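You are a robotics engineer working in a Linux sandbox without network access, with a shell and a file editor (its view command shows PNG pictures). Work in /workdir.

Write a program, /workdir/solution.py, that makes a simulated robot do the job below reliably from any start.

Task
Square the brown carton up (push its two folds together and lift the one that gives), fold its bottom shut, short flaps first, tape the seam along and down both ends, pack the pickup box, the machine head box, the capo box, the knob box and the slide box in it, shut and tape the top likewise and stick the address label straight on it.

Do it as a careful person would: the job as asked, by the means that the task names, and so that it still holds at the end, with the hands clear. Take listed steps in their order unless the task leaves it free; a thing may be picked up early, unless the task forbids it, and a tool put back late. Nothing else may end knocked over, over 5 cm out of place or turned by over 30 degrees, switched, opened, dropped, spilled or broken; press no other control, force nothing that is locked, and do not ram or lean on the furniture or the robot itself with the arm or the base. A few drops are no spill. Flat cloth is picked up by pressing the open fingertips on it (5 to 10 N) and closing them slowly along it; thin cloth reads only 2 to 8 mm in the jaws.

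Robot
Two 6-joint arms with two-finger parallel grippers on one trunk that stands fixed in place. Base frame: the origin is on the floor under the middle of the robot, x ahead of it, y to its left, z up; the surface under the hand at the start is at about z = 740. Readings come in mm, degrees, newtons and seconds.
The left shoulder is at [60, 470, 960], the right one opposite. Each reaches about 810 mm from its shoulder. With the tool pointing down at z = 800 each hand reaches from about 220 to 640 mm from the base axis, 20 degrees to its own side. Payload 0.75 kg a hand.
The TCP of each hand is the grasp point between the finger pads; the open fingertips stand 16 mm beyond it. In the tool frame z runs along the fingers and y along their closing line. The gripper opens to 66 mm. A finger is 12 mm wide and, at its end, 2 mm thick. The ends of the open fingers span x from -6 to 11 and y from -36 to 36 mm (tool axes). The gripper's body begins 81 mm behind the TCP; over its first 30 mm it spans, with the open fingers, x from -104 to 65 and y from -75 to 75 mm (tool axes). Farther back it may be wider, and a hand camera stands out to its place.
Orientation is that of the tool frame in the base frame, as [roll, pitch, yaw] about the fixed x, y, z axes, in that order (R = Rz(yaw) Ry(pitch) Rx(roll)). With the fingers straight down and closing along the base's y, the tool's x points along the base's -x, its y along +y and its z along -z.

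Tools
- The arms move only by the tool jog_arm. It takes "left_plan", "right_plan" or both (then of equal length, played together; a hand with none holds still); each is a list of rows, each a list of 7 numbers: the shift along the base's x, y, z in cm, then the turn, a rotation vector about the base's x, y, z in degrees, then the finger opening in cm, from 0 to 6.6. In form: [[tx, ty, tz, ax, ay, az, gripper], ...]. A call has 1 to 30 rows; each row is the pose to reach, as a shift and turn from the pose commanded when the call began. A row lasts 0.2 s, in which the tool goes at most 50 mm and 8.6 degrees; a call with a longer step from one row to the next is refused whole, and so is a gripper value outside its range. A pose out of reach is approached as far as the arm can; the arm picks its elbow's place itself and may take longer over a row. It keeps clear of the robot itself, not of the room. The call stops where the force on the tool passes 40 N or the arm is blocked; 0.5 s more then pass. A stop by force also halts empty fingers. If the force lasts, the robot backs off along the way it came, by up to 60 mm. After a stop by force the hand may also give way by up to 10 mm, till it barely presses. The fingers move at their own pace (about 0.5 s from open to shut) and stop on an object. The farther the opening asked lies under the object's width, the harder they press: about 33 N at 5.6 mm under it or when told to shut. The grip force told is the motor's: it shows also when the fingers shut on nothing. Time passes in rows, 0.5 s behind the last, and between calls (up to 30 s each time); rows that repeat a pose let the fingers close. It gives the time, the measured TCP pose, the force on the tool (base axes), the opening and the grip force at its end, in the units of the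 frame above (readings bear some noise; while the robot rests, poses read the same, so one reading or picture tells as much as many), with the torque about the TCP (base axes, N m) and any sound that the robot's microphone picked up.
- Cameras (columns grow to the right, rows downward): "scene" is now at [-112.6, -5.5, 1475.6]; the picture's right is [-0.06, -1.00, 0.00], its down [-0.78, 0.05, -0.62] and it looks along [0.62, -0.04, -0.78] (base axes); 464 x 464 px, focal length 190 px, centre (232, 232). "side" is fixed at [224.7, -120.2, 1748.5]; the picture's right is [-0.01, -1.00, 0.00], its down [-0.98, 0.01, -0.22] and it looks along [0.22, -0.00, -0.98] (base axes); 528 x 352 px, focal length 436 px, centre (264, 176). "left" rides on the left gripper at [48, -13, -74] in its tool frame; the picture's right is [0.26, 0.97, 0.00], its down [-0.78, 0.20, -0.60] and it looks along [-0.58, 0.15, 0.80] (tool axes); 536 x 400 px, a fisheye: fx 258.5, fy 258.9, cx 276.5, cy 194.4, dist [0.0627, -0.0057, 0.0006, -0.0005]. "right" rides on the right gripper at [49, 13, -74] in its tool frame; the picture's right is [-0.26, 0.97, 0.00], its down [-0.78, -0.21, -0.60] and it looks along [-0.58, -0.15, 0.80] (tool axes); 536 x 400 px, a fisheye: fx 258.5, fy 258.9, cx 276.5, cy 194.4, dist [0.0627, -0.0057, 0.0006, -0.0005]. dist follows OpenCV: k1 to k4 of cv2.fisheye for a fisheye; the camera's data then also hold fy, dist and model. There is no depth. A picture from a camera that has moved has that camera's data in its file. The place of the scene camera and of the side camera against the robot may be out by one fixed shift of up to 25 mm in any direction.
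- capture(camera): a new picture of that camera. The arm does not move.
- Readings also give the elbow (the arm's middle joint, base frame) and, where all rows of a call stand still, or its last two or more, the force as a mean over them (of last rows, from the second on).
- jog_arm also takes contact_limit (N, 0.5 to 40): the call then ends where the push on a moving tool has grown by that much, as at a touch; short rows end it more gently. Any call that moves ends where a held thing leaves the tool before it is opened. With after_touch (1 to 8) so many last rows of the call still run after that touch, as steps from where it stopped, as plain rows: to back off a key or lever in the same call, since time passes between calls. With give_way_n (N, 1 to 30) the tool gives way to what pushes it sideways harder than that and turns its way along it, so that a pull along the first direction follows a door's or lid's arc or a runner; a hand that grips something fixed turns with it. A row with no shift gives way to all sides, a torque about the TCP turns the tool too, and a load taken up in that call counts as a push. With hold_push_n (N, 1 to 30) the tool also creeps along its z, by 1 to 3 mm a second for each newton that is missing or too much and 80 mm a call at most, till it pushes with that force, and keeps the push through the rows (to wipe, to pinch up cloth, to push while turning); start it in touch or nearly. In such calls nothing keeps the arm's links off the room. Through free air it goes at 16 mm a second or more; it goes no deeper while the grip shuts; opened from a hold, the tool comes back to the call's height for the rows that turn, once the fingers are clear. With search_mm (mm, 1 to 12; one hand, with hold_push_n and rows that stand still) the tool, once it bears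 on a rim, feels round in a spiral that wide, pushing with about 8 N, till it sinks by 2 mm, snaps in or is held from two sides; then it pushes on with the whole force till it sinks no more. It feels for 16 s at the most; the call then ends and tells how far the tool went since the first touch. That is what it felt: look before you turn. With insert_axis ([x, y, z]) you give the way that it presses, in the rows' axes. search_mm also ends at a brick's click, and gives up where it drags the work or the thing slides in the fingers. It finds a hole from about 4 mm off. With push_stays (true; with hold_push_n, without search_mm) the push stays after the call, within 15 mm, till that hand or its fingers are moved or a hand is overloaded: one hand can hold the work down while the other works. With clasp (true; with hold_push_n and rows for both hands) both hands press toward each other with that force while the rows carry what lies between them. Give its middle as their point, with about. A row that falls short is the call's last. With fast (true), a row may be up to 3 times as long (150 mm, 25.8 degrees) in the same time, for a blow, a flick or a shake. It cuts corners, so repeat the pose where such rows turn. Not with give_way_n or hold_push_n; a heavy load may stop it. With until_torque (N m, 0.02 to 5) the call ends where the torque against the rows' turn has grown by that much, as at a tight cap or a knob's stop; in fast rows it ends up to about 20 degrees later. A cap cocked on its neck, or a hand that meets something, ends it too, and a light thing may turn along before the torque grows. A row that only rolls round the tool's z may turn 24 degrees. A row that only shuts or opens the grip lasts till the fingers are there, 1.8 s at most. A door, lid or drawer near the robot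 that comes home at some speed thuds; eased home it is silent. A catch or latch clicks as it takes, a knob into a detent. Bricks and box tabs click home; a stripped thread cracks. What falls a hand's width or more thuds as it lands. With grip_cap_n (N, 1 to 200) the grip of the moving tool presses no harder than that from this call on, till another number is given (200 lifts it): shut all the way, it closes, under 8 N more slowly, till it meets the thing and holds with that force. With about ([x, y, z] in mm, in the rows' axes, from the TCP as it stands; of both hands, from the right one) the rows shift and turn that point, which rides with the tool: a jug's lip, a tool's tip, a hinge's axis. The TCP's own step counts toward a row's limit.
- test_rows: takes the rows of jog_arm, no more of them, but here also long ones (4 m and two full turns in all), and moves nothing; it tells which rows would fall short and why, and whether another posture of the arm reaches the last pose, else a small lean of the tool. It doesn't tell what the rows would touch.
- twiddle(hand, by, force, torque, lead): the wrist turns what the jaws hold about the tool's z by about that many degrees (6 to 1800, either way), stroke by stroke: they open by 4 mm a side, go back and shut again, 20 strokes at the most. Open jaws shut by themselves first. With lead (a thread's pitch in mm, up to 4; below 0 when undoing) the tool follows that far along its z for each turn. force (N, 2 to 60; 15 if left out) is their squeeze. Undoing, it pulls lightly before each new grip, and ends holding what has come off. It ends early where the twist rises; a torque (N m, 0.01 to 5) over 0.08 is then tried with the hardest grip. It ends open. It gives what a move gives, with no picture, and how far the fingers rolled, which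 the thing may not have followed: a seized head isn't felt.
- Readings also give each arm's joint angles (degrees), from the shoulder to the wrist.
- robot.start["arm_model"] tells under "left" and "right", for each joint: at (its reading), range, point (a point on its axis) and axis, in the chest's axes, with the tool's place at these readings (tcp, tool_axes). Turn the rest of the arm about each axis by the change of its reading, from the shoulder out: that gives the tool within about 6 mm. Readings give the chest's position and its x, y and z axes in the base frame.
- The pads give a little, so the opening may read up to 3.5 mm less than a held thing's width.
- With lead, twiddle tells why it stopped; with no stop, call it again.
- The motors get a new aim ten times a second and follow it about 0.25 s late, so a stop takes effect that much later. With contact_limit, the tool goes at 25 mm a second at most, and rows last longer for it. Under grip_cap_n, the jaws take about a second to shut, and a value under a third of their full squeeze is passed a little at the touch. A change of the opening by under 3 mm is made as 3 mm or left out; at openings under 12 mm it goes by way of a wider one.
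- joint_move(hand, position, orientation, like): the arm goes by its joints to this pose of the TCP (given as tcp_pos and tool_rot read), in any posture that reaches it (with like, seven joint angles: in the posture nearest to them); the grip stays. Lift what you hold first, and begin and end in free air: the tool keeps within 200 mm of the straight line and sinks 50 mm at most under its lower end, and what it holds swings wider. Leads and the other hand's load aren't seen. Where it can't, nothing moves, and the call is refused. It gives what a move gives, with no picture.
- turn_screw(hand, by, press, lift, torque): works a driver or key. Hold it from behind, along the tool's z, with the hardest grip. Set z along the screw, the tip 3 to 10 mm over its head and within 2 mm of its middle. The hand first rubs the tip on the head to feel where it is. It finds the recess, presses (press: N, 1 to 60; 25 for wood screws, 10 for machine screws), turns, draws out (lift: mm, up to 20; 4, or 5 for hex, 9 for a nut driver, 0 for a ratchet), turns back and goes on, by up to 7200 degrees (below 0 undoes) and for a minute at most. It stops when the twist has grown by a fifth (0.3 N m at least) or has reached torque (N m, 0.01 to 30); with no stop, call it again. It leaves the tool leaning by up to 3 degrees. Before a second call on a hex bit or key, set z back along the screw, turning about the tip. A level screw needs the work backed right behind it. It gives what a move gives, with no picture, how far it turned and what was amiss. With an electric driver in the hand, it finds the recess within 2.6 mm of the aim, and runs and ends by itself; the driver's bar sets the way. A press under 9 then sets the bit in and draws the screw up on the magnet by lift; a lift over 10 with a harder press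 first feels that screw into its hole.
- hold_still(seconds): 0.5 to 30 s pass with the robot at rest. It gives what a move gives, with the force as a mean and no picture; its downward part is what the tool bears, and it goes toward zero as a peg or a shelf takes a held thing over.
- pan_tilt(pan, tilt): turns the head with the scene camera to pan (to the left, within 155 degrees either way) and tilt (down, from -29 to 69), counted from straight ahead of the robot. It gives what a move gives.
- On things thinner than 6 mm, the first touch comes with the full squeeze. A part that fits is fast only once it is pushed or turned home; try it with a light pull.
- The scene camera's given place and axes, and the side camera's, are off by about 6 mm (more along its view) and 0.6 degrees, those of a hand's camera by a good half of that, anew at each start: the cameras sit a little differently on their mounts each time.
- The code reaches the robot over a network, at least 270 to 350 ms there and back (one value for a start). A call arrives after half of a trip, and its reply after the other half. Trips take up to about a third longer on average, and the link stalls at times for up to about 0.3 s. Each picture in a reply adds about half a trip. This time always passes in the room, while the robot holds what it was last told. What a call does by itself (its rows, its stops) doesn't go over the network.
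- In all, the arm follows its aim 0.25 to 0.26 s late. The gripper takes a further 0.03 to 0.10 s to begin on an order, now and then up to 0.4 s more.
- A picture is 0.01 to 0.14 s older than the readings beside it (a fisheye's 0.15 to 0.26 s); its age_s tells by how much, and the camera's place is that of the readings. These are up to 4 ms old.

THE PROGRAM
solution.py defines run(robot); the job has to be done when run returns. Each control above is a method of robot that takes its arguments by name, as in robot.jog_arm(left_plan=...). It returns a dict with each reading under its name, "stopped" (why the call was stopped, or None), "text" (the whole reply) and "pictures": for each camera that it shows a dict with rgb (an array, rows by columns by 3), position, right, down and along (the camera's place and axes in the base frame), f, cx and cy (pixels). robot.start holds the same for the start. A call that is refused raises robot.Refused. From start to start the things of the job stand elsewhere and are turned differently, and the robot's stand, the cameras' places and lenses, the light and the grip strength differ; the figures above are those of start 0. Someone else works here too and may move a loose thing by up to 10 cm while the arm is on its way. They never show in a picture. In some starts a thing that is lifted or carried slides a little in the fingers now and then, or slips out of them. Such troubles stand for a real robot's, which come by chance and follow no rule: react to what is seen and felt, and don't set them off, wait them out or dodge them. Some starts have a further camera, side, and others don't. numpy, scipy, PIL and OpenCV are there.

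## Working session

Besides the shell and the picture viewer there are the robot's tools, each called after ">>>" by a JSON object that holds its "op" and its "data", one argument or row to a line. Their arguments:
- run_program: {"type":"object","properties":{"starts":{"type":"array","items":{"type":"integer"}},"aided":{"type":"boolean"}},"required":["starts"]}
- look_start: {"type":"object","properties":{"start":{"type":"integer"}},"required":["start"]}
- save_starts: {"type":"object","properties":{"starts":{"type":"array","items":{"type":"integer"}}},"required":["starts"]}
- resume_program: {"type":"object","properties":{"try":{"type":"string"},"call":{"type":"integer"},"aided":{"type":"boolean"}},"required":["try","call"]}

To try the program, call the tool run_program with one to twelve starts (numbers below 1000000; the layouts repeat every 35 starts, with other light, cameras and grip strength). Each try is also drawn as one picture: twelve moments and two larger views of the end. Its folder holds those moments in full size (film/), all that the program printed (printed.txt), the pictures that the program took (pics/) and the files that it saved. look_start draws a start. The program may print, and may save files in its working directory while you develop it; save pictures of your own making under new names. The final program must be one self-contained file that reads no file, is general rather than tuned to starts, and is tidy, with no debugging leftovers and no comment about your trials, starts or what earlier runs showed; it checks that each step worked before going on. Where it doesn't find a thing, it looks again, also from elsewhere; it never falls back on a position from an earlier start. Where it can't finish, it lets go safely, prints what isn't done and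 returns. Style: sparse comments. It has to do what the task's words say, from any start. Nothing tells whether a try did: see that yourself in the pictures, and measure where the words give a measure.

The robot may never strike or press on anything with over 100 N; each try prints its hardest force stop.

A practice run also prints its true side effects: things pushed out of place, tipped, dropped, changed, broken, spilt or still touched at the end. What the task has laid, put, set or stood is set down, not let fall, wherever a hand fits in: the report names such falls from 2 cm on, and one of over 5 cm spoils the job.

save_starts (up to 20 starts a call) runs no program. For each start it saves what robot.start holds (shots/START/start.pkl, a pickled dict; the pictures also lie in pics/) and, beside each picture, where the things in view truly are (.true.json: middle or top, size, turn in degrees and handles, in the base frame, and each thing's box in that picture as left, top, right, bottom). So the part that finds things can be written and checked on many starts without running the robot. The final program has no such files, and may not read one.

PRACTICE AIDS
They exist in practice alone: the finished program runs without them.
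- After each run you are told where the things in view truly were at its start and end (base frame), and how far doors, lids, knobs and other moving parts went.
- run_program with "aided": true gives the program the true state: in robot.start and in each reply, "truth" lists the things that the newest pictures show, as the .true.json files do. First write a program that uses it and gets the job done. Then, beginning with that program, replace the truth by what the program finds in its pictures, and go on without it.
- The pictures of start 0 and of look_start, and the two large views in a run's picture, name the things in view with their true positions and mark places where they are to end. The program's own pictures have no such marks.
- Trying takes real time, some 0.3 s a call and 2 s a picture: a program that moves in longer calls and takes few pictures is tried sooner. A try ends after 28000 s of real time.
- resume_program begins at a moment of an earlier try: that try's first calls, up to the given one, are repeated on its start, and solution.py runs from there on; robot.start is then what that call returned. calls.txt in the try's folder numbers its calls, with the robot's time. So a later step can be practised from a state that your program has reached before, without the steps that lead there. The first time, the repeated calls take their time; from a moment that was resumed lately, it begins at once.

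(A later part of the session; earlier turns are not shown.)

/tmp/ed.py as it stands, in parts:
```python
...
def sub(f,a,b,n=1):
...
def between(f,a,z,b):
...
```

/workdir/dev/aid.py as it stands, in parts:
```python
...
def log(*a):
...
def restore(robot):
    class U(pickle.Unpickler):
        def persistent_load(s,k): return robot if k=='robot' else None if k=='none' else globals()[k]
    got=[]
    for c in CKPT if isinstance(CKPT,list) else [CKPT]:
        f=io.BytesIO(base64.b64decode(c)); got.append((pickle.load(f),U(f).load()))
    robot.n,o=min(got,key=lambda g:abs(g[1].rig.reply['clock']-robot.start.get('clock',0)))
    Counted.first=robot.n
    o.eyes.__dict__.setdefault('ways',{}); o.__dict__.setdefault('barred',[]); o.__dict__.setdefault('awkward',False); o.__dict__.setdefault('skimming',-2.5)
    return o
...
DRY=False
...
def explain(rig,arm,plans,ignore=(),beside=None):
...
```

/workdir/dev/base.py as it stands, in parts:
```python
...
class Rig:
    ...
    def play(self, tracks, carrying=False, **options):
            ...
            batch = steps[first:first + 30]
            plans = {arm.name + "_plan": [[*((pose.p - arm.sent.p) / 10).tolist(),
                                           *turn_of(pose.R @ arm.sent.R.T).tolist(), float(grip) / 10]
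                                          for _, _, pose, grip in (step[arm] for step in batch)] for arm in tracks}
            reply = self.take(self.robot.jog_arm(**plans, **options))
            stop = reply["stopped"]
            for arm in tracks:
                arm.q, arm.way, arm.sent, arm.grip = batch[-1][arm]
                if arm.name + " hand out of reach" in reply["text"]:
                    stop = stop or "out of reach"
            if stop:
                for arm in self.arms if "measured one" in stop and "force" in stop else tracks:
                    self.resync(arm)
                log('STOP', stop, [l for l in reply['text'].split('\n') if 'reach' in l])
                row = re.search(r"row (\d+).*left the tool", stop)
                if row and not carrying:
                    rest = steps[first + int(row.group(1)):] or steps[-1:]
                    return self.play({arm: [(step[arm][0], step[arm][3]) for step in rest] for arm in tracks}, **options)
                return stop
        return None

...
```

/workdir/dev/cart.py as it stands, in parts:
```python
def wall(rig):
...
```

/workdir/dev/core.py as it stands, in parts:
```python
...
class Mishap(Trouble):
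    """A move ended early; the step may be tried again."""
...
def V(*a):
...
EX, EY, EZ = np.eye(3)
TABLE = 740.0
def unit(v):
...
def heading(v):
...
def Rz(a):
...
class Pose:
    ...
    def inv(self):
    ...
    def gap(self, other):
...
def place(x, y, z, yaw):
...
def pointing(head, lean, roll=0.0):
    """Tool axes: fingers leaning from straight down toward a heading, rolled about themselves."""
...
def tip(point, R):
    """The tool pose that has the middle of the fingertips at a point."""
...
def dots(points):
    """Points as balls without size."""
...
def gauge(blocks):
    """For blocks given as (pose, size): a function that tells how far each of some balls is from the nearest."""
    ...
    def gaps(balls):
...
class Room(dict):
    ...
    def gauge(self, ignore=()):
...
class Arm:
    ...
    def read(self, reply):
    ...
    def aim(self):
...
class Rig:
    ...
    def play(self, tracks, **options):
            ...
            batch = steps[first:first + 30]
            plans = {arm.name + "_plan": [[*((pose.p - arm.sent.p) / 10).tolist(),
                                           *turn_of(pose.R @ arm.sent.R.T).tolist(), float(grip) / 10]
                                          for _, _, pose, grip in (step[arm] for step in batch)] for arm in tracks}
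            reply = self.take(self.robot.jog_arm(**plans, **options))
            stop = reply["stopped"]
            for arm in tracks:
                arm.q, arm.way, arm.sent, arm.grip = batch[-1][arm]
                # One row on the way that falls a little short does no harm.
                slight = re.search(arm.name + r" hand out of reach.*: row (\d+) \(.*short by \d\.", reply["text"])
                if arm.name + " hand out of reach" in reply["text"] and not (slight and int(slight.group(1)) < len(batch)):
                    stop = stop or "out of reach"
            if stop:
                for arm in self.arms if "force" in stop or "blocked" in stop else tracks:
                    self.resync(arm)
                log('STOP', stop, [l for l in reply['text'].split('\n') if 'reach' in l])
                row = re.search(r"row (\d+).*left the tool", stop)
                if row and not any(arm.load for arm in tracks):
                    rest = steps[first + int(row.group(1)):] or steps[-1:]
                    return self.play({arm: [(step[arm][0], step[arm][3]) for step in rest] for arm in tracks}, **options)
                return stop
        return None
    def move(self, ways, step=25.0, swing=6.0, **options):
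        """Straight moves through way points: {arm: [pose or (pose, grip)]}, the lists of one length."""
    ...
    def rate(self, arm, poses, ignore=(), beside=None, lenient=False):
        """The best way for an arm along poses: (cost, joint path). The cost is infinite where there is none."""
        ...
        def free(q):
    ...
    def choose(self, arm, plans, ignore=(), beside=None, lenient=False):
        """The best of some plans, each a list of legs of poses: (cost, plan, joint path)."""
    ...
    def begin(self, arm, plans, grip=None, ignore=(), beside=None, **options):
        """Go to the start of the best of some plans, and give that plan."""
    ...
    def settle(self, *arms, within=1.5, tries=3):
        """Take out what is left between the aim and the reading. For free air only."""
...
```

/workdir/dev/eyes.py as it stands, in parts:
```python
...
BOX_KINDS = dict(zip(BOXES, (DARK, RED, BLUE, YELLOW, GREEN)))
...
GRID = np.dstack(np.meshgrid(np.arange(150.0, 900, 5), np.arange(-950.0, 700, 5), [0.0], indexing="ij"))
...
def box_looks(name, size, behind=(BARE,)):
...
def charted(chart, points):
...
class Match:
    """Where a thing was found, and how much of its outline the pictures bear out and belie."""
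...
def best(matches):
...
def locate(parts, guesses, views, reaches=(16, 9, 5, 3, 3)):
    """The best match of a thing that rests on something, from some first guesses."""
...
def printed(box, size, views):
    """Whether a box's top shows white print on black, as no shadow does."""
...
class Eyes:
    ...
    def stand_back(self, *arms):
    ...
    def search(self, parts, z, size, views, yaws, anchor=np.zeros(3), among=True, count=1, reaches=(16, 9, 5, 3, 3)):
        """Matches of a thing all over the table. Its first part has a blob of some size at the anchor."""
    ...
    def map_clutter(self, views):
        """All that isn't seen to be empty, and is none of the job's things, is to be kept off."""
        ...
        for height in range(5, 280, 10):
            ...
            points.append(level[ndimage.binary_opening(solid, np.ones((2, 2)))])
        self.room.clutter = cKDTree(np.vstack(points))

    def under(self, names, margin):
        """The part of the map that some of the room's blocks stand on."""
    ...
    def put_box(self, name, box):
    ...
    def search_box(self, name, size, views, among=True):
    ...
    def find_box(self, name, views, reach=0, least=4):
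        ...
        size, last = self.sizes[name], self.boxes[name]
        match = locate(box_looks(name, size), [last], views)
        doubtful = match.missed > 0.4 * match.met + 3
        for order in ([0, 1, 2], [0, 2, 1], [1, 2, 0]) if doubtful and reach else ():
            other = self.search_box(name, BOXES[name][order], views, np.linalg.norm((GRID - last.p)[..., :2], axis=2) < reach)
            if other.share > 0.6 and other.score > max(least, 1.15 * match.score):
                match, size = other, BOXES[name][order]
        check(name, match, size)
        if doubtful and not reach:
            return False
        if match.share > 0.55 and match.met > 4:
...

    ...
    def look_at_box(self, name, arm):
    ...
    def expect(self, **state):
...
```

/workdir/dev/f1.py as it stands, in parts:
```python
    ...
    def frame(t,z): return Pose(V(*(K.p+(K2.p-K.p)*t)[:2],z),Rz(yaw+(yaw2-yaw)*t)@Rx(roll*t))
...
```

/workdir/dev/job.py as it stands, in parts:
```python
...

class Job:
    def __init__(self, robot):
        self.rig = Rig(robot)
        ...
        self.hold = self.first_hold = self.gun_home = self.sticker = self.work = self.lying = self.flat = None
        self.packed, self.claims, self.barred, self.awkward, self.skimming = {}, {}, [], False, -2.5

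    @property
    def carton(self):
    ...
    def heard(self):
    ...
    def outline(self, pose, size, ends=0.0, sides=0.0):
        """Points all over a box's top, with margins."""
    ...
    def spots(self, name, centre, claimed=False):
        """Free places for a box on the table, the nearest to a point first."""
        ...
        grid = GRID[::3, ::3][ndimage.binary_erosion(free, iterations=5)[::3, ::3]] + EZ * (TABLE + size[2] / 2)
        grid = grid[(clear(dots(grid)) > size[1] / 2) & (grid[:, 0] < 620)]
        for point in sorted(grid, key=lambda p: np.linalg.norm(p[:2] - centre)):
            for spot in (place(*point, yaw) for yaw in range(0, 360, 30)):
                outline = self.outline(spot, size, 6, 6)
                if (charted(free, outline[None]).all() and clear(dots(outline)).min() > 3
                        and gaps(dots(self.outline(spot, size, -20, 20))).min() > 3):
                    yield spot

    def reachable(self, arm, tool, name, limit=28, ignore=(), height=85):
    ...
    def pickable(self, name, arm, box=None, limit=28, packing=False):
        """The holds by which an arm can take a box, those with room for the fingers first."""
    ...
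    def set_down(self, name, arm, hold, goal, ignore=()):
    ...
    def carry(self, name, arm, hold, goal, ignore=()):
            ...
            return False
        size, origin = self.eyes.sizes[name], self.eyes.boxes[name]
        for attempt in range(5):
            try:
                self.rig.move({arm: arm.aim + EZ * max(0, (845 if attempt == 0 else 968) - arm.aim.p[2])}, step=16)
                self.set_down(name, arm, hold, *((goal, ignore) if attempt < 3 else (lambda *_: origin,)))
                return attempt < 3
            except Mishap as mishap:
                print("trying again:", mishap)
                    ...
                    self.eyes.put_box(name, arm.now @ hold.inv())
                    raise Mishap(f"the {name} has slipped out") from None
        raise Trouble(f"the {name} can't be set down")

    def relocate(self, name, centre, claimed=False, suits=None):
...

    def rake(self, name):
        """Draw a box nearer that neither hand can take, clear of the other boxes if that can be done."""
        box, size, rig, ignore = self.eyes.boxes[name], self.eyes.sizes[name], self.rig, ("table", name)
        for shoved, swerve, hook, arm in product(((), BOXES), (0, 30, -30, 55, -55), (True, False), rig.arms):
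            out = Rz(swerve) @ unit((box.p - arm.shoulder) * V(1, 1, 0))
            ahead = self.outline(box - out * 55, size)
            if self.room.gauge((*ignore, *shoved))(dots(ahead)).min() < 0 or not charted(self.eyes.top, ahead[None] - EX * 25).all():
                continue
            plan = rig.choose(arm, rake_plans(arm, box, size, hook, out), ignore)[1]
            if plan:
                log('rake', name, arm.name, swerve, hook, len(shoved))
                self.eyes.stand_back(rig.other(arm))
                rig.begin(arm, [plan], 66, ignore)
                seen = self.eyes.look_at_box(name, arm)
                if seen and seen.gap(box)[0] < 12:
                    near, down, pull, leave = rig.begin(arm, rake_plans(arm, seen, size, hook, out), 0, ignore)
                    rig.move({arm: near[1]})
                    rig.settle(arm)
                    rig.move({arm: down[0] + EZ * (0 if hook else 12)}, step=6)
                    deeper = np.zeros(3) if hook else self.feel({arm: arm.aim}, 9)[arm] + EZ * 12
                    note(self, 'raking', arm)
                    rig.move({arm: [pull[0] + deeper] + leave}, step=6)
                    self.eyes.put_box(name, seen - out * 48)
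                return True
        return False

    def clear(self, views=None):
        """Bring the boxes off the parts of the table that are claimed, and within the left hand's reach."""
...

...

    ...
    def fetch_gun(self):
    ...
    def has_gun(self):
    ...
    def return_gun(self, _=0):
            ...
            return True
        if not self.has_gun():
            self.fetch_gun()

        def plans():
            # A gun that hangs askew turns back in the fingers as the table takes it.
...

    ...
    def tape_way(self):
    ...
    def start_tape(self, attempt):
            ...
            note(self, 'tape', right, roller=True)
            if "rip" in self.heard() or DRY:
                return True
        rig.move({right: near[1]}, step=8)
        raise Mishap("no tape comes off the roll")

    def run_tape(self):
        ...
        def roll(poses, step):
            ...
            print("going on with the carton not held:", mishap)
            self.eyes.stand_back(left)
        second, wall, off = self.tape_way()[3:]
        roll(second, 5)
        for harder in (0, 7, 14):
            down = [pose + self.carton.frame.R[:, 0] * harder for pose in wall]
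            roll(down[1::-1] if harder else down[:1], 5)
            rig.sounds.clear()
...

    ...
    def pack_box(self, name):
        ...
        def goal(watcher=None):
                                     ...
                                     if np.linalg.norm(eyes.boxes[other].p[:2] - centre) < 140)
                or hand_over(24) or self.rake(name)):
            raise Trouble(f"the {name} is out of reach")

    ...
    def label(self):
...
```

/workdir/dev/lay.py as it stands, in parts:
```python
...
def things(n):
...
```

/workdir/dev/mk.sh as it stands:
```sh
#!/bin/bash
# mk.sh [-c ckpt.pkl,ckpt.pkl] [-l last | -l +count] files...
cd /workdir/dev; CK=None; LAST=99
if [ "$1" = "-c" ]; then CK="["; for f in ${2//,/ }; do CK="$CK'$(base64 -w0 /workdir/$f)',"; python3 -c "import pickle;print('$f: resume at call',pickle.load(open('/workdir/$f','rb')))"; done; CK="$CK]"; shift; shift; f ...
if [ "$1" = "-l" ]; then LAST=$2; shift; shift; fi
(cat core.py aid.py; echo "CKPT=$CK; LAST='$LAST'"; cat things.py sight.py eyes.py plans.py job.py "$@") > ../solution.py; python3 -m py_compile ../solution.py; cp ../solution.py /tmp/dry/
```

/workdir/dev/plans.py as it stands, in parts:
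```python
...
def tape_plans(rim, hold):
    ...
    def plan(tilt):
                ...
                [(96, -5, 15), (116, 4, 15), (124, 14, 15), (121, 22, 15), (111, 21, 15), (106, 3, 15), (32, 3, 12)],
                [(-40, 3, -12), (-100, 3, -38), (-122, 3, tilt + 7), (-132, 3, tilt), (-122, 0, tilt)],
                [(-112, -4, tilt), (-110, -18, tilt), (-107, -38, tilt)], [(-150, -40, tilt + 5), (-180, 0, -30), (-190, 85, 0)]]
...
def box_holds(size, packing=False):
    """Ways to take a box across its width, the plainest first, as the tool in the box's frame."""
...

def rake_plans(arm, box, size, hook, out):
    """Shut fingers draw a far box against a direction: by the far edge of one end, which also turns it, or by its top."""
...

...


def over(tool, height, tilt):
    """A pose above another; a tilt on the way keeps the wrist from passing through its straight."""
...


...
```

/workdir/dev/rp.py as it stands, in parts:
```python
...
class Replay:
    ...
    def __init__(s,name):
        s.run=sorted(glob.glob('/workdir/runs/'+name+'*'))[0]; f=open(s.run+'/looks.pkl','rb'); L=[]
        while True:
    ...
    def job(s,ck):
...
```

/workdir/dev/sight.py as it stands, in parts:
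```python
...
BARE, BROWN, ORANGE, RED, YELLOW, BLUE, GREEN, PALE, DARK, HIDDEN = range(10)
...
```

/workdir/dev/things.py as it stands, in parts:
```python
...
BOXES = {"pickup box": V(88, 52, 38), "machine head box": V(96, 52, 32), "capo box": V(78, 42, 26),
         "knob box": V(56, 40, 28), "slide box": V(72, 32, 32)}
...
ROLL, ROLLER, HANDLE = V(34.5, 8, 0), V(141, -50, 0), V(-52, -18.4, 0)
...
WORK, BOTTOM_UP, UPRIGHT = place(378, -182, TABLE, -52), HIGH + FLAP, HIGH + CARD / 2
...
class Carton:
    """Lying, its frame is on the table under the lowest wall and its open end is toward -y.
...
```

```bash
cd /workdir/dev; cat > /tmp/e1.py <<'E'
exec(open('/tmp/ed.py').read())
sub('plans.py',"(-122, 3, tilt + 7), (-132, 3, tilt), (-122, 0, tilt)],","(-122, 3, tilt + 7), (-141, 2, tilt + 5), (-132, -1, tilt), (-122, -1, tilt)],")
sub('job.py','''        roll(second, 5)
        for harder in (0, 7, 14):
            down = [pose + self.carton.frame.R[:, 0] * harder for pose in wall]
''','''        roll(second + wall[:1], 5)
        # Tape comes off only under some force, which shows in how far the arm gives.
        inward, roller = self.carton.frame.R[:, 0], self.hold.inv() @ ROLLER
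        lacking = np.clip(13.5 - (right.aim @ roller - right.now @ roller) @ inward, 0, 8)
        for harder in (0, 7, 14):
            down = [pose + inward * (lacking + harder) for pose in wall]
''')
sub('job.py','''            if "rip" in self.heard() or DRY:
                break
        roll(off''','''            if self.heard()[:1] == ["rip"] or DRY:
                break
        roll(off''')
sub('job.py','''        if not self.has_gun():
            self.fetch_gun()
        for _ in range(3):
            rig.begin(right, [self.tape_way()]''','''        eyes.stand_back(left)
        if not self.has_gun():
            self.fetch_gun()
        for _ in range(3):
            rig.begin(right, [self.tape_way()]''')
E
python3 /tmp/e1.py; sh mk.sh stub.py; sed -n 147,162p core.py; cat > /tmp/t28.py <<'E'
exec(open('/workdir/dev/rp.py').read())
np.set_printoptions(precision=1,suppress=True,linewidth=200)
R=Replay('098_start28'); J=R.job(9); rig=J.rig; arm=J.right; name='pickup box'; size=J.eyes.sizes[name]
print(J.carton.frame.p,J.carton.frame.yaw,J.carton.flaps,J.room['carton'][1], {n:b.p[:2] for n,b in J.eyes.boxes.items()})
print('edge',[GRID[np.argmax(J.eyes.top[:,j]),0,0] for j in range(170,220,10)],[GRID[np.argmax(J.eyes.free[:,j]),0,0] for j in range(170,220,10)])
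for x,y in ((315,0),(315,25),(315,50),(330,20),(330,40),(330,70),(350,30),(350,55),(370,30)):
    out=[]
    for yaw in range(0,180,30):
        spot=place(x,y,TABLE+size[2]/2,yaw); best=[]
        for hold in box_holds(size,True):
            t=spot@hold; c=rig.rate(arm,[t+EZ*85,t],('table',*BOXES))[0]
            best.append((c,explain(rig,arm,[[[t+EZ*85,t]]],('table',*BOXES))))
        b=min(best,key=lambda b:b[0])
        out.append(f"{yaw}:{b[0]:.0f}" if b[0]<np.inf else f"{yaw}:"+'/'.join(dict.fromkeys(s for _,s in best))[:28])
    print(x,y,' '.join(out))
E
python3 /tmp/t28.py
```

```text
Q_LOW, Q_HIGH = V(-173, -102, 26, -172, -102, -171), V(173, 71, 175, 172, 123, 171)
SAG = V(0, 0.567, 0.245, 2.19, 1.02, 3.0)
STICTION = V(0.19, 0.45, 0.32, 0.15, 0.26, 0.3)
HAND_BALLS = np.array([[0, 0, -160, 42], [0, 0, -120, 42], [0, 50, -96, 34], [0, -50, -96, 34], [-83, 0, -125, 34],
                       [-45, 0, -110, 26], [52, 0, -76, 22], [0, 0, -55, 34], [0, 0, -22, 18], [2, 0, 6, 10]], float)


def clearance(a, b):
    return (np.linalg.norm(a[:, None, :3] - b[None, :, :3], axis=2) - a[:, None, 3] - b[None, :, 3]).min()


def finger_balls(tool, opening):
    points = [(0, side * (opening / 2 + out), z) for side in (1, -1) for out, z in ((2, 10), (7, -8), (10, -28), (15, -52))]
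    return np.column_stack([tool @ np.array(points), [5, 9, 13, 17] * 2])


[ 372.2 -173.9  842.6] -53.422177320786936 [  3.7  -3.1 -20.  -13.5] [256.6 213.7 183.8] {'pickup box': array([374.8, 221.4]), 'machine head box': array([500.7, 220.6]), 'capo box': array([344.6, 324.8]), 'knob box': array([416.3, 289.6]), 'slide box': array([547.2, 174.6])}
edge [np.float64(285.0), np.float64(285.0), np.float64(285.0), np.float64(285.0), np.float64(285.0)] [np.float64(300.0), np.float64(300.0), np.float64(300.0), np.float64(300.0), np.float64(300.0)]
315 0 0:18 30:carton-34/carton-38/carton-3 60:limits/carton-26/carton-16/f 90:16 120:7 150:9
315 25 0:7 30:carton-14/carton-18/carton-1 60:limits/carton-5/far 90:6 120:9 150:2
315 50 0:2 30:12 60:limits/far 90:carton-26/q2-8/carton-44/far 120:10 150:5
330 20 0:11 30:carton-27/carton-31/carton-2 60:limits/carton-13/far 90:19 120:16 150:3
330 40 0:4 30:carton-11/carton-15/carton-9 60:limits/q2-7/far 90:carton-43/q2-5/carton-61/far 120:14 150:6
330 70 0:6 30:5 60:limits/far 90:carton-19/far/carton-37/cart 120:far/carton-39/carton-41 150:far
350 30 0:15 30:carton-31/carton-23/carton-2 60:limits/far 90:carton-55/q2-5/carton-72/far 120:carton-44/carton-7/carton-47 150:7
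350 55 0:2 30:carton-11/far/carton-9/carto 60:limits/far 90:carton-43/far/carton-61/cart 120:carton-29/far/carton-32/cart 150:far
370 30 0:carton-26/far/carton-14/cart 30:carton-38/far/carton-41/cart 60:limits/far 90:carton-55/far/carton-72/cart 120:carton-28/far/carton-31/cart 150:14
```

```bash
cd /workdir/runs; grep -h -E "^rake|^raking|in the way|see slide" 098_start33/log.txt | cut -c1-170 | head -36; echo; grep -E "^rake|^raking" 09[5-8]*/log.txt | grep -v start33 | cut -c1-110 | head -50; cat ../dev/dry.py
```

```text
  see slide box #158 62/5 [596.8  92.6 756. ] 87 err[-3.2 -0.4  0. ] 1.3 [72. 32. 32.]
in the way ['slide box', 'machine head box', 'capo box', 'knob box'] [('slide box', array([596.8,  92.6, 756. ]), 87)]
  see slide box #190 39/3 [597.6  92.2 756. ] 87 err[-2.4 -0.8  0. ] 0.9 [72. 32. 32.]
in the way ['slide box', 'capo box', 'knob box'] [('slide box', array([597.6,  92.2, 756. ]), 87)]
  see slide box #220 65/5 [598.   93.2 756. ] 88 err[-2.   0.2  0. ] 1.9 [72. 32. 32.]
in the way ['slide box', 'knob box'] [('slide box', array([598. ,  93.2, 756. ]), 88)]
  see slide box #248 38/6 [597.7  92.1 756. ] 87 err[-2.3 -0.9  0. ] 1.1 [72. 32. 32.]
in the way ['slide box'] [('slide box', array([597.7,  92.1, 756. ]), 87)]
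rake slide box left 0 False 0
  see slide box #252 54/5 [598.1  91.3 756. ] 87 err[-1.9 -1.7  0. ] 0.8 [72. 32. 32.]
raking #261 l e[ 5.6  4.1 15. ] F[-2.4 -3.5 10.2] w0  | btf=0 fbf=0 ftf=0 lbf=0 ltf=0 lw=2 
  see slide box #266 91/6 [597.9  91.6 756. ] 86 err[-2.1 -1.4  0. ] 0.4 [72. 32. 32.]
in the way ['slide box'] [('slide box', array([597.9,  91.6, 756. ]), 86)]
rake slide box left 0 False 0
  see slide box #270 55/5 [598.3  91.5 756. ] 86 err[-1.7 -1.5  0. ] 0.1 [72. 32. 32.]
raking #283 l e[ 3.9  7.  17.9] F[-2.2 -2.6 11.7] w0  | btf=0 fbf=0 ftf=0 lbf=0 ltf=0 lw=2 
  see slide box #288 94/3 [598.3  91.6 756. ] 86 err[-1.7 -1.4  0. ] 0.3 [72. 32. 32.]
in the way ['slide box'] [('slide box', array([598.3,  91.6, 756. ]), 86)]
rake slide box left 0 False 0
  see slide box #292 56/4 [598.3  91.5 756. ] 87 err[-1.7 -1.5  0. ] 0.6 [72. 32. 32.]
raking #304 l e[ 3.5  5.8 14.7] F[-2.  -2.9  9.2] w0  | btf=0 fbf=0 ftf=0 lbf=0 ltf=0 lw=2 
  see slide box #309 87/8 [597.8  91.9 756. ] 86 err[-2.2 -1.1  0. ] 0.3 [72. 32. 32.]
in the way ['slide box'] [('slide box', array([597.8,  91.9, 756. ]), 86)]
rake slide box left 0 False 0
  see slide box #313 54/3 [598.5  91.4 756. ] 86 err[-1.5 -1.6  0. ] -0.0 [72. 32. 32.]
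raking #323 l e[ 3.7  6.2 16.4] F[-3.2 -2.2 10.6] w0  | btf=0 fbf=0 ftf=0 lbf=0 ltf=0 lw=2 
  see slide box #328 88/7 [597.7  91.8 756. ] 86 err[-2.3 -1.2  0. ] 0.5 [72. 32. 32.]
in the way ['slide box'] [('slide box', array([597.7,  91.8, 756. ]), 86)]
rake slide box left 0 False 0
  see slide box #332 54/5 [598.2  91.6 756. ] 87 err[-1.8 -1.4  0. ] 0.6 [72. 32. 32.]
raking #345 l e[ 2.8  5.3 17.4] F[-3.1 -3.  11.9] w0  | btf=0 fbf=0 ftf=0 lbf=0 ltf=0 lw=2 
  see slide box #350 94/5 [598.3  91.9 756. ] 86 err[-1.7 -1.1  0. ] 0.4 [72. 32. 32.]
in the way ['slide box'] [('slide box', array([598.3,  91.9, 756. ]), 86)]
rake slide box left 0 False 0
  see slide box #354 53/6 [598.8  91.5 756. ] 86 err[-1.2 -1.5  0. ] 0.5 [72. 32. 32.]
raking #365 l e[ 6.9  3.8 17.8] F[-2.5 -3.   9.9] w0  | btf=0 fbf=0 ftf=0 lbf=0 ltf=0 lw=2 

097_start18/log.txt:rake capo box right 0 True 0
097_start18/log.txt:raking #426 r e[-1.3  3.8  9.3] F[11.  -5.9  8.5] w0  | btf=0 fbf=0 ftf=0 lbf=0 ltf=0 lw=2
097_start18/log.txt:rake capo box left -30 True 0
097_start18/log.txt:raking #512 l e[-2.4  1.   0.6] F[1.1 0.8 1. ] w0  | C[480, -218, 742] yaw-96 tilt0 bbf=0 
098_start18/log.txt:rake capo box right 0 True 0
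098_start18/log.txt:raking #269 r e[-1.   5.8  9.1] F[12.  -7.8 10.3] w0  | C[480, -218, 742] yaw-96 tilt0 btf
098_start28/log.txt:rake slide box left 0 False 0
098_start28/log.txt:raking #133 l e[ 6.2  4.4 17.8] F[-1.8 -2.5  7. ] w0  | bbf=0 ftf=0 ltf=0 lw=2 rbf=-0 
098_start28/log.txt:rake slide box left 0 False 0
098_start28/log.txt:raking #153 l e[-0.6  1.2  8.9] F[-3.1 -4.9  9.4] w0  | bbf=0 ftf=0 ltf=0 lw=2 rbf=-0 
098_start28/log.txt:rake pickup box left -55 True 0
098_start28/log.txt:raking #576 l e[ 0.8 -1.1  2. ] F[-2.9  0.5  3. ] w0  | C[434, -122, 792] yaw-53 tilt90 bt
098_start28/log.txt:rake pickup box left -30 False 0
098_start28/log.txt:raking #590 l e[3.6 2.7 5.7] F[-3.  -0.4 10.5] w0  | C[434, -122, 792] yaw-53 tilt90 btf=-
098_start28/log.txt:rake pickup box left -30 False 0
098_start28/log.txt:raking #606 l e[6.  2.9 7.6] F[-2.2 -0.3 12.5] w0  | C[434, -122, 792] yaw-53 tilt90 btf=-
098_start28/log.txt:rake pickup box left -30 False 0
098_start28/log.txt:raking #621 l e[6.  1.6 5.7] F[-2.1 -0.  10.6] w0  | C[434, -122, 792] yaw-53 tilt90 btf=-
098_start28/log.txt:rake pickup box left -30 False 0
098_start28/log.txt:raking #635 l e[4.2 1.7 5.5] F[-2.7  0.1 11.1] w0  | C[434, -122, 792] yaw-53 tilt90 btf=-
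098_start28/log.txt:rake pickup box left -30 False 0
098_start28/log.txt:raking #650 l e[5.8 0.2 5.7] F[-1.5  0.1 11.2] w0  | C[434, -122, 792] yaw-53 tilt90 btf=-
098_start28/log.txt:rake pickup box left -30 False 0
098_start28/log.txt:raking #664 l e[4.1 1.  5.6] F[-2.8 -0.2 10. ] w0  | C[434, -122, 792] yaw-53 tilt90 btf=-
098_start28/log.txt:rake pickup box left -30 False 0
098_start28/log.txt:raking #682 l e[4.2 1.9 8.2] F[-1.6 -0.9 11.2] w0  | C[434, -122, 792] yaw-53 tilt90 btf=-
098_start31/log.txt:rake slide box right 0 True 0
098_start31/log.txt:raking #225 r e[1.1 3.  3. ] F[ 4.1 -4.2  3.6] w0  | C[521, -323, 742] yaw-102 tilt0 btf=0
098_start31/log.txt:rake pickup box left 30 True 0
098_start31/log.txt:raking #323 l e[ 2.3 -0.7 -1. ] F[ 0.1 -0.5  1.3] w0  | C[520, -323, 742] yaw-102 tilt0 bb
098_start31/log.txt:rake pickup box left 30 True 0
098_start31/log.txt:raking #489 l e[ 1.  -0.9 -2.1] F[-0.1 -3.4  2.1] w0  | bbf=0.4 btf=0 rbf=0 rtf=-0 
098_start32/log.txt:rake slide box right 0 False 0
098_start32/log.txt:raking #194 r e[-8.5  3.2 20.3] F[ 2.2 -3.4  8.6] w0  | C[484, -151, 742] yaw-98 tilt0 btf
098_start32/log.txt:rake slide box right 0 False 0
098_start32/log.txt:raking #217 r e[-3.9  6.8 19.4] F[ 6.4 -5.4  8.3] w0  | C[484, -151, 742] yaw-98 tilt0 btf
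098_start32/log.txt:rake slide box right 0 False 0
098_start32/log.txt:raking #238 r e[-6.7  3.9 19.6] F[ 6.3 -4.9  8.6] w0  | C[484, -151, 742] yaw-98 tilt0 btf
098_start32/log.txt:rake slide box right 0 False 0
098_start32/log.txt:raking #261 r e[-6.3  1.9 18.6] F[ 6.8 -5.2  9.3] w0  | C[484, -151, 742] yaw-98 tilt0 btf
098_start32/log.txt:rake slide box right 0 False 0
098_start32/log.txt:raking #283 r e[-7.6  3.2 19.1] F[ 3.2 -3.2  7.3] w0  | C[484, -151, 742] yaw-98 tilt0 btf
098_start32/log.txt:rake slide box right 0 False 0
098_start32/log.txt:raking #306 r e[-8.5  2.4 20. ] F[ 3.6 -2.7  8.7] w0  | C[484, -151, 742] yaw-98 tilt0 btf
098_start32/log.txt:rake slide box left 30 True 0
098_start32/log.txt:raking #323 l e[-0.5  3.5  3.7] F[-3.5 -4.6  1.8] w0  | btf=0 fbf=0 ftf=0 lbf=0 ltf=0 lw=2
# dry run of solution.py against a kinematic mock: dry.py [start] 
import sys,os,pickle,json,runpy,numpy as np
from scipy.spatial.transform import Rotation
n=int(sys.argv[1]) if len(sys.argv)>1 else 20
D=f'/tmp/dry/{n}'; os.makedirs(D,exist_ok=True); os.chdir(D)
if os.path.exists('log.txt'): os.remove('log.txt')
M=runpy.run_path('/tmp/dry/solution.py'); G=M['run'].__globals__
G['DRY']=True
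start=pickle.load(open(f'/workdir/shots/{n}/start.pkl','rb'))
T={}
for c in start['pictures']:
    for t in json.load(open(f'/workdir/shots/{n}/pics/000_{c}.true.json'))['things']: T[t['name']]=t
g=pickle.load(open('/workdir/dev/guns.pkl','rb'))[n]; T['red tape gun']=dict(name='red tape gun',centre=g[0],yaw=g[1])
start['truth']=list(T.values())
class Refused(Exception): pass
class Mock:
    Refused=Refused
    def __init__(s):
        s.start=start; s.last=dict(start); s.arms={h:G['Arm'](h,start) for h in ('left','right')}
        if G.get('CKPT'):
            o=G['restore'](G['Counted'](s)); rig=getattr(o,'rig',o); s.arms={a.name:a for a in rig.arms}; s.last=dict(rig.reply); s.start=s.last
        for a in s.arms.values(): a.cargo=np.zeros((0,4)); a.offset=np.zeros(6); a.shift=np.zeros(3)
    def out(s):
        r=dict(s.last); r['stopped']=None; r['text']=''; r['pictures']={}; return r
    def set(s,a,pose,near):
        q=a.ik(pose,near)
        if q is None: q=near
        a.way=np.clip(a.way+(q-a.__dict__.get('qc',q))/0.15,-1,1); a.qc=q
        a.sent=pose; a.q=q; q=q-a.lead(q,a.way); p=a.fk(q)
        s.last[a.name+'_joint angles']=np.insert(q,2,0).tolist(); s.last[a.name+'_tcp_pos']=p.p.tolist(); s.last[a.name+'_tool_rot']=Rotation.from_matrix(p.R).as_euler('xyz',degrees=True).tolist()
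    def jog_arm(s,left_plan=None,right_plan=None,**kw):
        for h,plan in (('left',left_plan),('right',right_plan)):
            if plan is None: continue
            a=s.arms[h]; base=a.sent; prev=base; s.last['clock']+=0.2*len(plan)
            for r in plan:
                pose=G['Pose'](base.p+np.array(r[:3])*10,G['turn'](r[3:6])@base.R); d,an=prev.gap(pose)
                if (d>50 or an>8.6) and not kw.get('fast'): raise Refused(f'{h} step {d:.0f} {an:.1f}')
                prev=pose; s.set(a,pose,a.q)
            c=G['clearance'](*[b.balls(b.q) for b in s.arms.values()])
            if c<15: print('arms close',round(c),h,a.fk(a.q).p)
            s.last[h+'_gripper_width']=plan[-1][6]*10 or G.get('HELD',0)
        s.last['clock']+=0.9
        return s.out()
    def joint_move(s,hand,position,orientation,like=None):
        a=s.arms[hand]; s.set(a,G['Pose'](position,Rotation.from_euler('xyz',orientation,degrees=True).as_matrix()),np.array(like)[[0,1,3,4,5,6]] if like else a.q); return s.out()
    def hold_still(s,seconds): return s.out()
    def pan_tilt(s,**k): return s.out()
    def capture(s,camera): return {'pictures':{camera:start['pictures'][camera]},'truth':s.last['truth'],'text':'','stopped':None}
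m=Mock(); M['run'](m); print('dry ok, clock',round(m.last['clock']))
```

```bash
cd /workdir/runs; for r in 098_start18 098_start27 098_start28 098_start30; do grep -B4 -A2 "STOP out of reach" $r/log.txt | cut -c1-150 | head -8; echo; done
```

```text
    alt 1 -0.002 0.83 0.81
  see carton #1319 69/15 [ 371.8 -183.3  842.6] -51 S skew 88(87.6) flaps [ 90.  86. -14. -15.]([93.5, 90.6, None, -15.8]) err[-6.   3.1] 2.7
begin fold_long left 0.1 [0] 12 [ 89.5  43.   60.9 -38.4  40.9  55.4]
TEXT 1322 left hand out of reach, approached as far as the arm can: row 3 (row 3: the arm would meet the robot's body; short by 5.0 mm and 0.0 degrees
STOP out of reach ["left hand out of reach, approached as far as the arm can: row 3 (row 3: the arm would meet the robot's body; short by 5.0 mm and 0
MISHAP out of reach
begin aim left 1.9 [0] 20 [  32.5   -1.7  100.5 -140.6  -67.1  109.9]

    alt 1 -0.007 0.79 0.84
  see carton #914 90/16 [ 364.9 -179.5  842.6] -54 S skew 88(87.6) flaps [ 90.  90. -12. -21.]([93.6, 89.0, None, -18.1]) err[2.1 1.1] 1.0
begin fold_long left 0.0 [0] 12 [ 89.5  38.2  69.4 -39.7  39.7  57.1]
TEXT 917 left hand out of reach, approached as far as the arm can: row 3 (row 3: the arm would meet the robot's body; short by 4.0 mm and 0.0 degrees)
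STOP out of reach ["left hand out of reach, approached as far as the arm can: row 3 (row 3: the arm would meet the robot's body; short by 4.0 mm and 0
MISHAP out of reach
begin aim left 1.9 [0] 20 [  31.9   -2.5  101.3 -140.1  -63.7  110.1]

  see carton #287 107/13 [ 363.9 -107.1  740. ] -96 L skew 91(91.0) flaps [48. -2.  0. -2.]([0.0, 0.0, None, 0.0]) err[ 7.1 -4.3] -0.7
begin approach left 5.8 [4] 9 [ 67.    9.5 140.8  29.1 -34.5 -19. ]
firm #291 r e[-4.9  5.1 16.7] F[ 0.8 -1.9 21.6] w47  | C[358, -103, 742] yaw-95 tilt0 bbf=0 btf=0 lbf=0 ltf=0 lw=91.3 rbf=0 rtf=-0 
creased #293 l e[-64.2 -53.6  15.1] F[-5.3 -3.3  2.4] w0 r e[-4.3  5.1 16.6] F[ 1.9 -1.7 23.2] w47  | C[358, -103, 742] yaw-95 tilt0 bbf=0 btf=0 fbf=0
STOP out of reach ["left hand out of reach, approached as far as the arm can: row 3 (row 3: the arm would meet the robot's body; short by 10.0 mm and 
MISHAP out of reach
STOP out of reach ["left hand out of reach, approached as far as the arm can: row 1 (row 1: the arm would meet the robot's body; short by 12.0 mm and 
STOP stopped in row 3 (right hand): the held thing left the tool; the commanded pose is now the measured one []

    alt 1 -0.004 0.85 0.83
  see carton #1494 88/18 [ 352.3 -177.8  842.6] -53 S skew 88(87.6) flaps [ 90.  89. -12. -20.]([93.5, 86.3, None, -17.7]) err[-5.8  5.1] 0.9
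begin fold_long left 0.1 [1] 12 [ 88.4  41.3  60.3 -25.6  48.6  51.3]
TEXT 1497 left hand out of reach, approached as far as the arm can: row 3 (row 3: the arm would meet the robot's body; short by 6.0 mm and 0.0 degrees
STOP out of reach ["left hand out of reach, approached as far as the arm can: row 3 (row 3: the arm would meet the robot's body; short by 6.0 mm and 0
MISHAP out of reach
begin aim left 1.8 [0] 20 [ 30.8  -1.4  99.9  42.4  63.5 -65.4]
```

```bash
cd /workdir/dev; cp job.py /tmp/job098.py; cp plans.py /tmp/plans098.py; cp core.py /tmp/core098.py; cp eyes.py /tmp/eyes098.py; cat > /tmp/e2.py <<'E'
exec(open('/tmp/ed.py').read())
between('core.py','''                # One row on the way that falls a little short does no harm.''','''            if stop:
                for arm in self.arms if "force"''','''                if arm.name + " hand out of reach" in reply["text"]:
                    # One row that falls a little short does no harm.
                    arm.astray = True
                    if not re.search(arm.name + r" hand out of reach.*: row \\d+ \\(.*short by \\d\\.", reply["text"]):
                        stop = stop or "out of reach"
''')
# boxes may stand right at the table's near edge
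sub('eyes.py','''        self.room.clutter = cKDTree(np.vstack(points))
''','''        self.room.clutter = cKDTree(np.vstack(points))
        self.free |= ~top & np.roll(self.free, -5, axis=0)
''')
sub('eyes.py','''        match = locate(box_looks(name, size), [last], views)
        doubtful = match.missed > 0.4 * match.met + 3
        for order in ([0, 1, 2], [0, 2, 1], [1, 2, 0]) if doubtful and reach else ():
            other = self.search_box(name, BOXES[name][order], views, np.linalg.norm((GRID - last.p)[..., :2], axis=2) < reach)
''','''        match = locate(box_looks(name, size), [last], views)
        if BOX_KINDS[name] == DARK and printed(match.thing, size, views):
            # Its outline doesn't show against other dark things.
            match = Match(match.thing, match.met, match.missed / 4)
        doubtful = match.missed > 0.4 * match.met + 3
        among = (np.linalg.norm((GRID - last.p)[..., :2], axis=2) < reach) & (GRID[..., 0] < 800)
        for order in ([0, 1, 2], [0, 2, 1], [1, 2, 0]) if doubtful and reach else ():
            other = self.search_box(name, BOXES[name][order], views, among)
''')
sub('job.py','''                outline = self.outline(spot, size, 6, 6)
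                if (charted(free, outline[None]).all() and clear(dots(outline)).min() > 3
                        and gaps(dots(self.outline(spot, size, -20, 20))).min() > 3):
                    yield spot
''','''                outline, gripped = self.outline(spot, size, 6, 6), self.outline(spot, size, -20, 20)
                if (charted(free, outline[None]).all() and min(clear(dots(outline)).min(), gaps(dots(gripped)).min()) > 3
                        and self.room.clutter.query(np.vstack([outline, gripped]) - EZ * 15)[0].min() > 18):
                    yield spot
''')
sub('job.py','''        size, origin = self.eyes.sizes[name], self.eyes.boxes[name]
        for attempt in range(5):
            try:
                self.rig.move({arm: arm.aim + EZ * max(0, (845 if attempt == 0 else 968) - arm.aim.p[2])}, step=16)
                self.set_down(name, arm, hold, *((goal, ignore) if attempt < 3 else (lambda *_: origin,)))
                return attempt < 3
''','''        size, origin, tries = self.eyes.sizes[name], self.eyes.boxes[name], 3 if ignore else 1
        for attempt in range(tries + 3):
            try:
                self.rig.move({arm: arm.aim + EZ * max(0, (845 if attempt == 0 else 968) - arm.aim.p[2])}, step=16)
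                self.set_down(name, arm, hold, *((goal, ignore) if attempt < tries else (lambda *_: origin,)))
                return attempt < tries
''')
sub('job.py','''                    raise Mishap(f"the {name} has slipped out") from None
''','''                    raise Mishap(f"the {name} has slipped out") from None
                self.spoilt += [goal().p] * (attempt == 0 and not ignore)
''')
sub('job.py','''        self.packed, self.claims, self.barred, self.awkward, self.skimming = {}, {}, [], False, -2.5
''','''        self.packed, self.claims, self.awkward, self.skimming = {}, {}, False, -2.5
        self.barred, self.spoilt = [], []
''')
sub('job.py','''        grid = grid[(clear(dots(grid)) > size[1] / 2) & (grid[:, 0] < 620)]
''','''        grid = grid[(clear(dots(grid)) > size[1] / 2) & (grid[:, 0] < 620) & far_from(self.spoilt, grid, 25)]
''')
between('job.py','''    def rake(self, name):''','''    def clear(self, views=None):''','''    def rake(self, name):
        """Draw a box nearer that neither hand can take, clear of the other boxes if that can be done."""
        box, size, rig, ignore = self.eyes.boxes[name], self.eyes.sizes[name], self.rig, ("table", name)
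        for shoved, swerve, arm in product(((), BOXES), (0, 30, -30, 55, -55), rig.arms):
            out = Rz(swerve) @ unit((box.p - arm.shoulder) * V(1, 1, 0))
            ahead = self.outline(box - out * 55, size)
            if self.room.gauge((*ignore, *shoved))(dots(ahead)).min() < 0 or not charted(self.eyes.top, ahead[None] - EX * 25).all():
                continue
            plans = [plan for plan in rake_plans(arm, box, size, out) if far_from(self.spoilt, plan[1][0].p[None], 14)]
            plan = rig.choose(arm, plans, ignore)[1]
            if plan:
                log('rake', name, arm.name, swerve, len(shoved), plan[1][0].p)
                self.eyes.stand_back(rig.other(arm))
                rig.begin(arm, [plan], 66, ignore)
                seen = self.eyes.look_at_box(name, arm)
                if seen and seen.gap(box)[0] < 12:
                    self.spoilt.append(plan[1][0].p)
                    near, down, pull, leave = rig.begin(arm, [[[pose + (seen.p - box.p) for pose in leg] for leg in plan]], 0, ignore)
                    rig.move({arm: near[1]})
                    rig.settle(arm)
                    rig.move({arm: down + pull + leave}, step=6)
                    self.eyes.put_box(name, seen - out * 48)
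                return True
        return False

''')
between('plans.py','''def rake_plans(''','''def over(tool''','''def rake_plans(arm, box, size, out):
    """Shut fingers hook behind a far box and draw it against a direction, best by the end that turns it toward the arm."""
    x, y, _ = box.R.T @ out

    def plan(hook, head, lean):
        R = pointing(heading(box.p - arm.shoulder) + head, lean)
        at = lambda ahead, z: tip(box @ V(*hook, size[2] / 2 + z) + out * ahead, R)
        return [[at(24, 75), at(24, 20)], [at(24, -8)], [at(-44, -8)], [at(-38, 70)]]
    hooks = [(end * np.sign(x) * (size[0] / 2 - 11), np.sign(y) * size[1] / 2) for end in (-1, 0, 1) if abs(y) > 0.5]
    hooks += [(np.sign(x) * size[0] / 2, 0)] * int(abs(x) > 0.5)
    return [plan(hook, head, lean) for hook in hooks for lean in (42, 47, 51, 35, 29, 23) for head in (0, 12, -12, 30)]


''')
sub('job.py','''                or hand_over(24) or self.rake(name)):''','''                or hand_over(24) or not any(self.pickable(name, self.left)) and self.rake(name)):''')
sub('job.py','''class Job:
''','''def far_from(places, points, distance):
    return np.all([np.linalg.norm(points - place, axis=1) > distance for place in places], axis=0)


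class Job:
''')
sub('aid.py',"o.__dict__.setdefault('barred',[]);","o.__dict__.setdefault('barred',[]); o.__dict__.setdefault('spoilt',[]);")
E
cat /tmp/ed.py; python3 /tmp/e2.py; sh mk.sh stub.py; grep -n "^def gauge" -A14 core.py; grep -n "^def dots" -A3 core.py
```

```text
import sys
def sub(f,a,b,n=1):
    s=open('/workdir/dev/'+f).read()
    if s.count(a)<1: print('MISSING',f,a[:60]); return
    if s.count(a)>n: print('MANY',f,s.count(a),a[:60]); return
    open('/workdir/dev/'+f,'w').write(s.replace(a,b))
def between(f,a,z,b):
    s=open('/workdir/dev/'+f).read(); i=s.index(a); j=s.index(z,i+len(a)) if z else len(s)
    open('/workdir/dev/'+f,'w').write(s[:i]+b+s[j:])
176:def gauge(blocks):
177-    """For blocks given as (pose, size): a function that tells how far each of some balls is from the nearest."""
178-    p, R, half = (np.array(a) for a in zip(*((pose.p, pose.R, np.divide(size, 2)) for pose, size in blocks)))
179-
180-    def gaps(balls):
181-        d = np.abs((balls[None, :, :3] - p[:, None]) @ R) - half[:, None]
182-        return (np.linalg.norm(np.maximum(d, 0), axis=2) + np.minimum(d.max(2), 0)).min(0) - balls[:, 3]
183-    return gaps
184-
185-
186-class Room(dict):
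187-    """What the arms must keep off: named blocks, and points that fill all else that stands on the table."""
188-
189-    def __init__(self):
190-        super().__init__(table=(Pose((500, 0, TABLE - 100)), (1400, 3000, 200)),
171:def dots(points):
172-    """Points as balls without size."""
173-    return np.column_stack([points, np.zeros(len(points))])
174-
```

```bash
cd /workdir/dev; cat > /tmp/t_ho.py <<'E'
exec(open('/workdir/dev/rp.py').read())
import time
np.set_printoptions(precision=0,suppress=True,linewidth=200)
runs={}
for r in sorted(glob.glob('/workdir/runs/09*_start*')+glob.glob('/workdir/runs/08[5-9]*_start*')):
    if os.path.exists(r+'/ck_1.pkl') and os.path.exists(r+'/looks.pkl'): runs[int(r.split('start')[1])]=r.split('/')[-1]
print(sorted(runs))
for n,r in sorted(runs.items())[int(sys.argv[1])::2]:
    try: R=Replay(r); J=R.job(1)
    except Exception as e: print(n,'skip',repr(e)[:50]); continue
    E=J.eyes; top=ndimage.binary_erosion(E.top,iterations=3); E.free|=~top&np.roll(E.free,-5,axis=0)
    for b in BOXES: J.room.pop(b,None)
    E.boxes={}; out=[]
    for dx,dy,dyaw in ((0,0,0),(-12,14,-3)):
      E.carton=Carton(place(WORK.p[0]+dx-4,WORK.p[1]+dy+6,TABLE+UPRIGHT,-53+dyaw),True,88,(3,0,-20,-18),True); E.expect()
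      for name in ('pickup box','machine head box'):
        t=time.time(); got=None
        for k,spot in enumerate(islice(J.spots(name,V(295,5)),400)):
            if spot.p[1]<90 and any(J.pickable(name,J.right,spot,12,True)) and any(J.pickable(name,J.left,spot,22)): got=spot; break
        out.append(f"{k}:{got.p[:2]}{got.yaw:.0f}" if got else f'NONE{k}')
    print(n,'edge',GRID[np.argmax(E.top[:,195]),0,0],'feeder',E.label.p[:2],*out,flush=True)
E
export OMP_NUM_THREADS=1 OPENBLAS_NUM_THREADS=1; (python3 /tmp/t_ho.py 0 > /tmp/o0 2>&1 & python3 /tmp/t_ho.py 1 > /tmp/o1 2>&1; wait); cat /tmp/o0; tail -n +2 /tmp/o1
```

```text
[1, 5, 7, 9, 10, 11, 12, 15, 16, 18, 19, 21, 23, 25, 27, 28, 30, 31, 32, 33]
1 edge 275.0 feeder [600.  78.] 0:[300.  10.]90 0:[300.  10.]90 0:[300.  25.]90 0:[300.  40.]90
7 edge 275.0 feeder [600.  90.] 0:[300.  10.]90 0:[300.  10.]90 0:[300.  25.]90 0:[300.  40.]90
10 edge 275.0 feeder [594.  40.] 0:[300.  10.]90 0:[300.  10.]90 0:[300.  25.]90 0:[300.  40.]90
12 edge 225.0 feeder [523. 231.] 0:[300.  10.]0 0:[300.  10.]0 5:[285.  10.]120 2:[285.  10.]120
16 edge 220.0 feeder [535.  35.] 0:[300.  10.]0 0:[300.  10.]0 5:[285.  10.]120 2:[285.  10.]120
19 edge 235.0 feeder [530. 189.] 0:[300.  10.]0 0:[300.  10.]0 5:[285.  10.]120 1:[285.  10.]120
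23 edge 220.0 feeder [566. 150.] 0:[300.  10.]0 0:[300.  10.]0 5:[285.  10.]120 2:[285.  10.]120
27 edge 230.0 feeder [524. 170.] 0:[300.  10.]0 0:[300.  10.]0 5:[285.  10.]120 2:[285.  10.]120
30 edge 225.0 feeder [444.  63.] 0:[300.  10.]0 0:[300.  10.]0 5:[285.  10.]120 2:[285.  10.]120
32 edge 220.0 feeder [517. 169.] 0:[300.  10.]0 0:[300.  10.]0 5:[285.  10.]120 2:[285.  10.]120
5 edge 275.0 feeder [565.  22.] 0:[300.  10.]90 0:[300.  10.]90 0:[300.  25.]90 0:[300.  40.]90
9 edge 275.0 feeder [602.  35.] 0:[300.  10.]90 0:[300.  10.]90 0:[300.  25.]90 0:[300.  40.]90
11 edge 280.0 feeder [581. 171.] 0:[300.  10.]90 0:[300.  10.]90 0:[300.  25.]90 0:[300.  40.]90
15 edge 270.0 feeder [566. 118.] 0:[300.  10.]90 0:[300.  10.]90 0:[300.  25.]90 0:[300.  40.]90
18 edge 225.0 feeder [517.  98.] 0:[300.  10.]0 0:[300.  10.]0 5:[285.  10.]120 2:[285.  10.]120
21 edge 235.0 feeder [582. 181.] 0:[300.  10.]0 0:[300.  10.]0 5:[285.  10.]120 1:[285.  10.]120
25 edge 220.0 feeder [526. 125.] 0:[300.  10.]0 0:[300.  10.]0 5:[285.  10.]120 2:[285.  10.]120
28 edge 285.0 feeder [464.  73.] 0:[315.  25.]90 0:[315.  25.]90 0:[315.  40.]90 0:[315.  40.]90
31 edge 225.0 feeder [578. -25.] 0:[300.  10.]0 0:[300.  10.]0 5:[285.  10.]120 2:[285.  10.]120
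33 edge 270.0 feeder [626. 211.] 0:[300.  10.]90 0:[300.  10.]90 0:[300.  25.]90 0:[300.  40.]90
```

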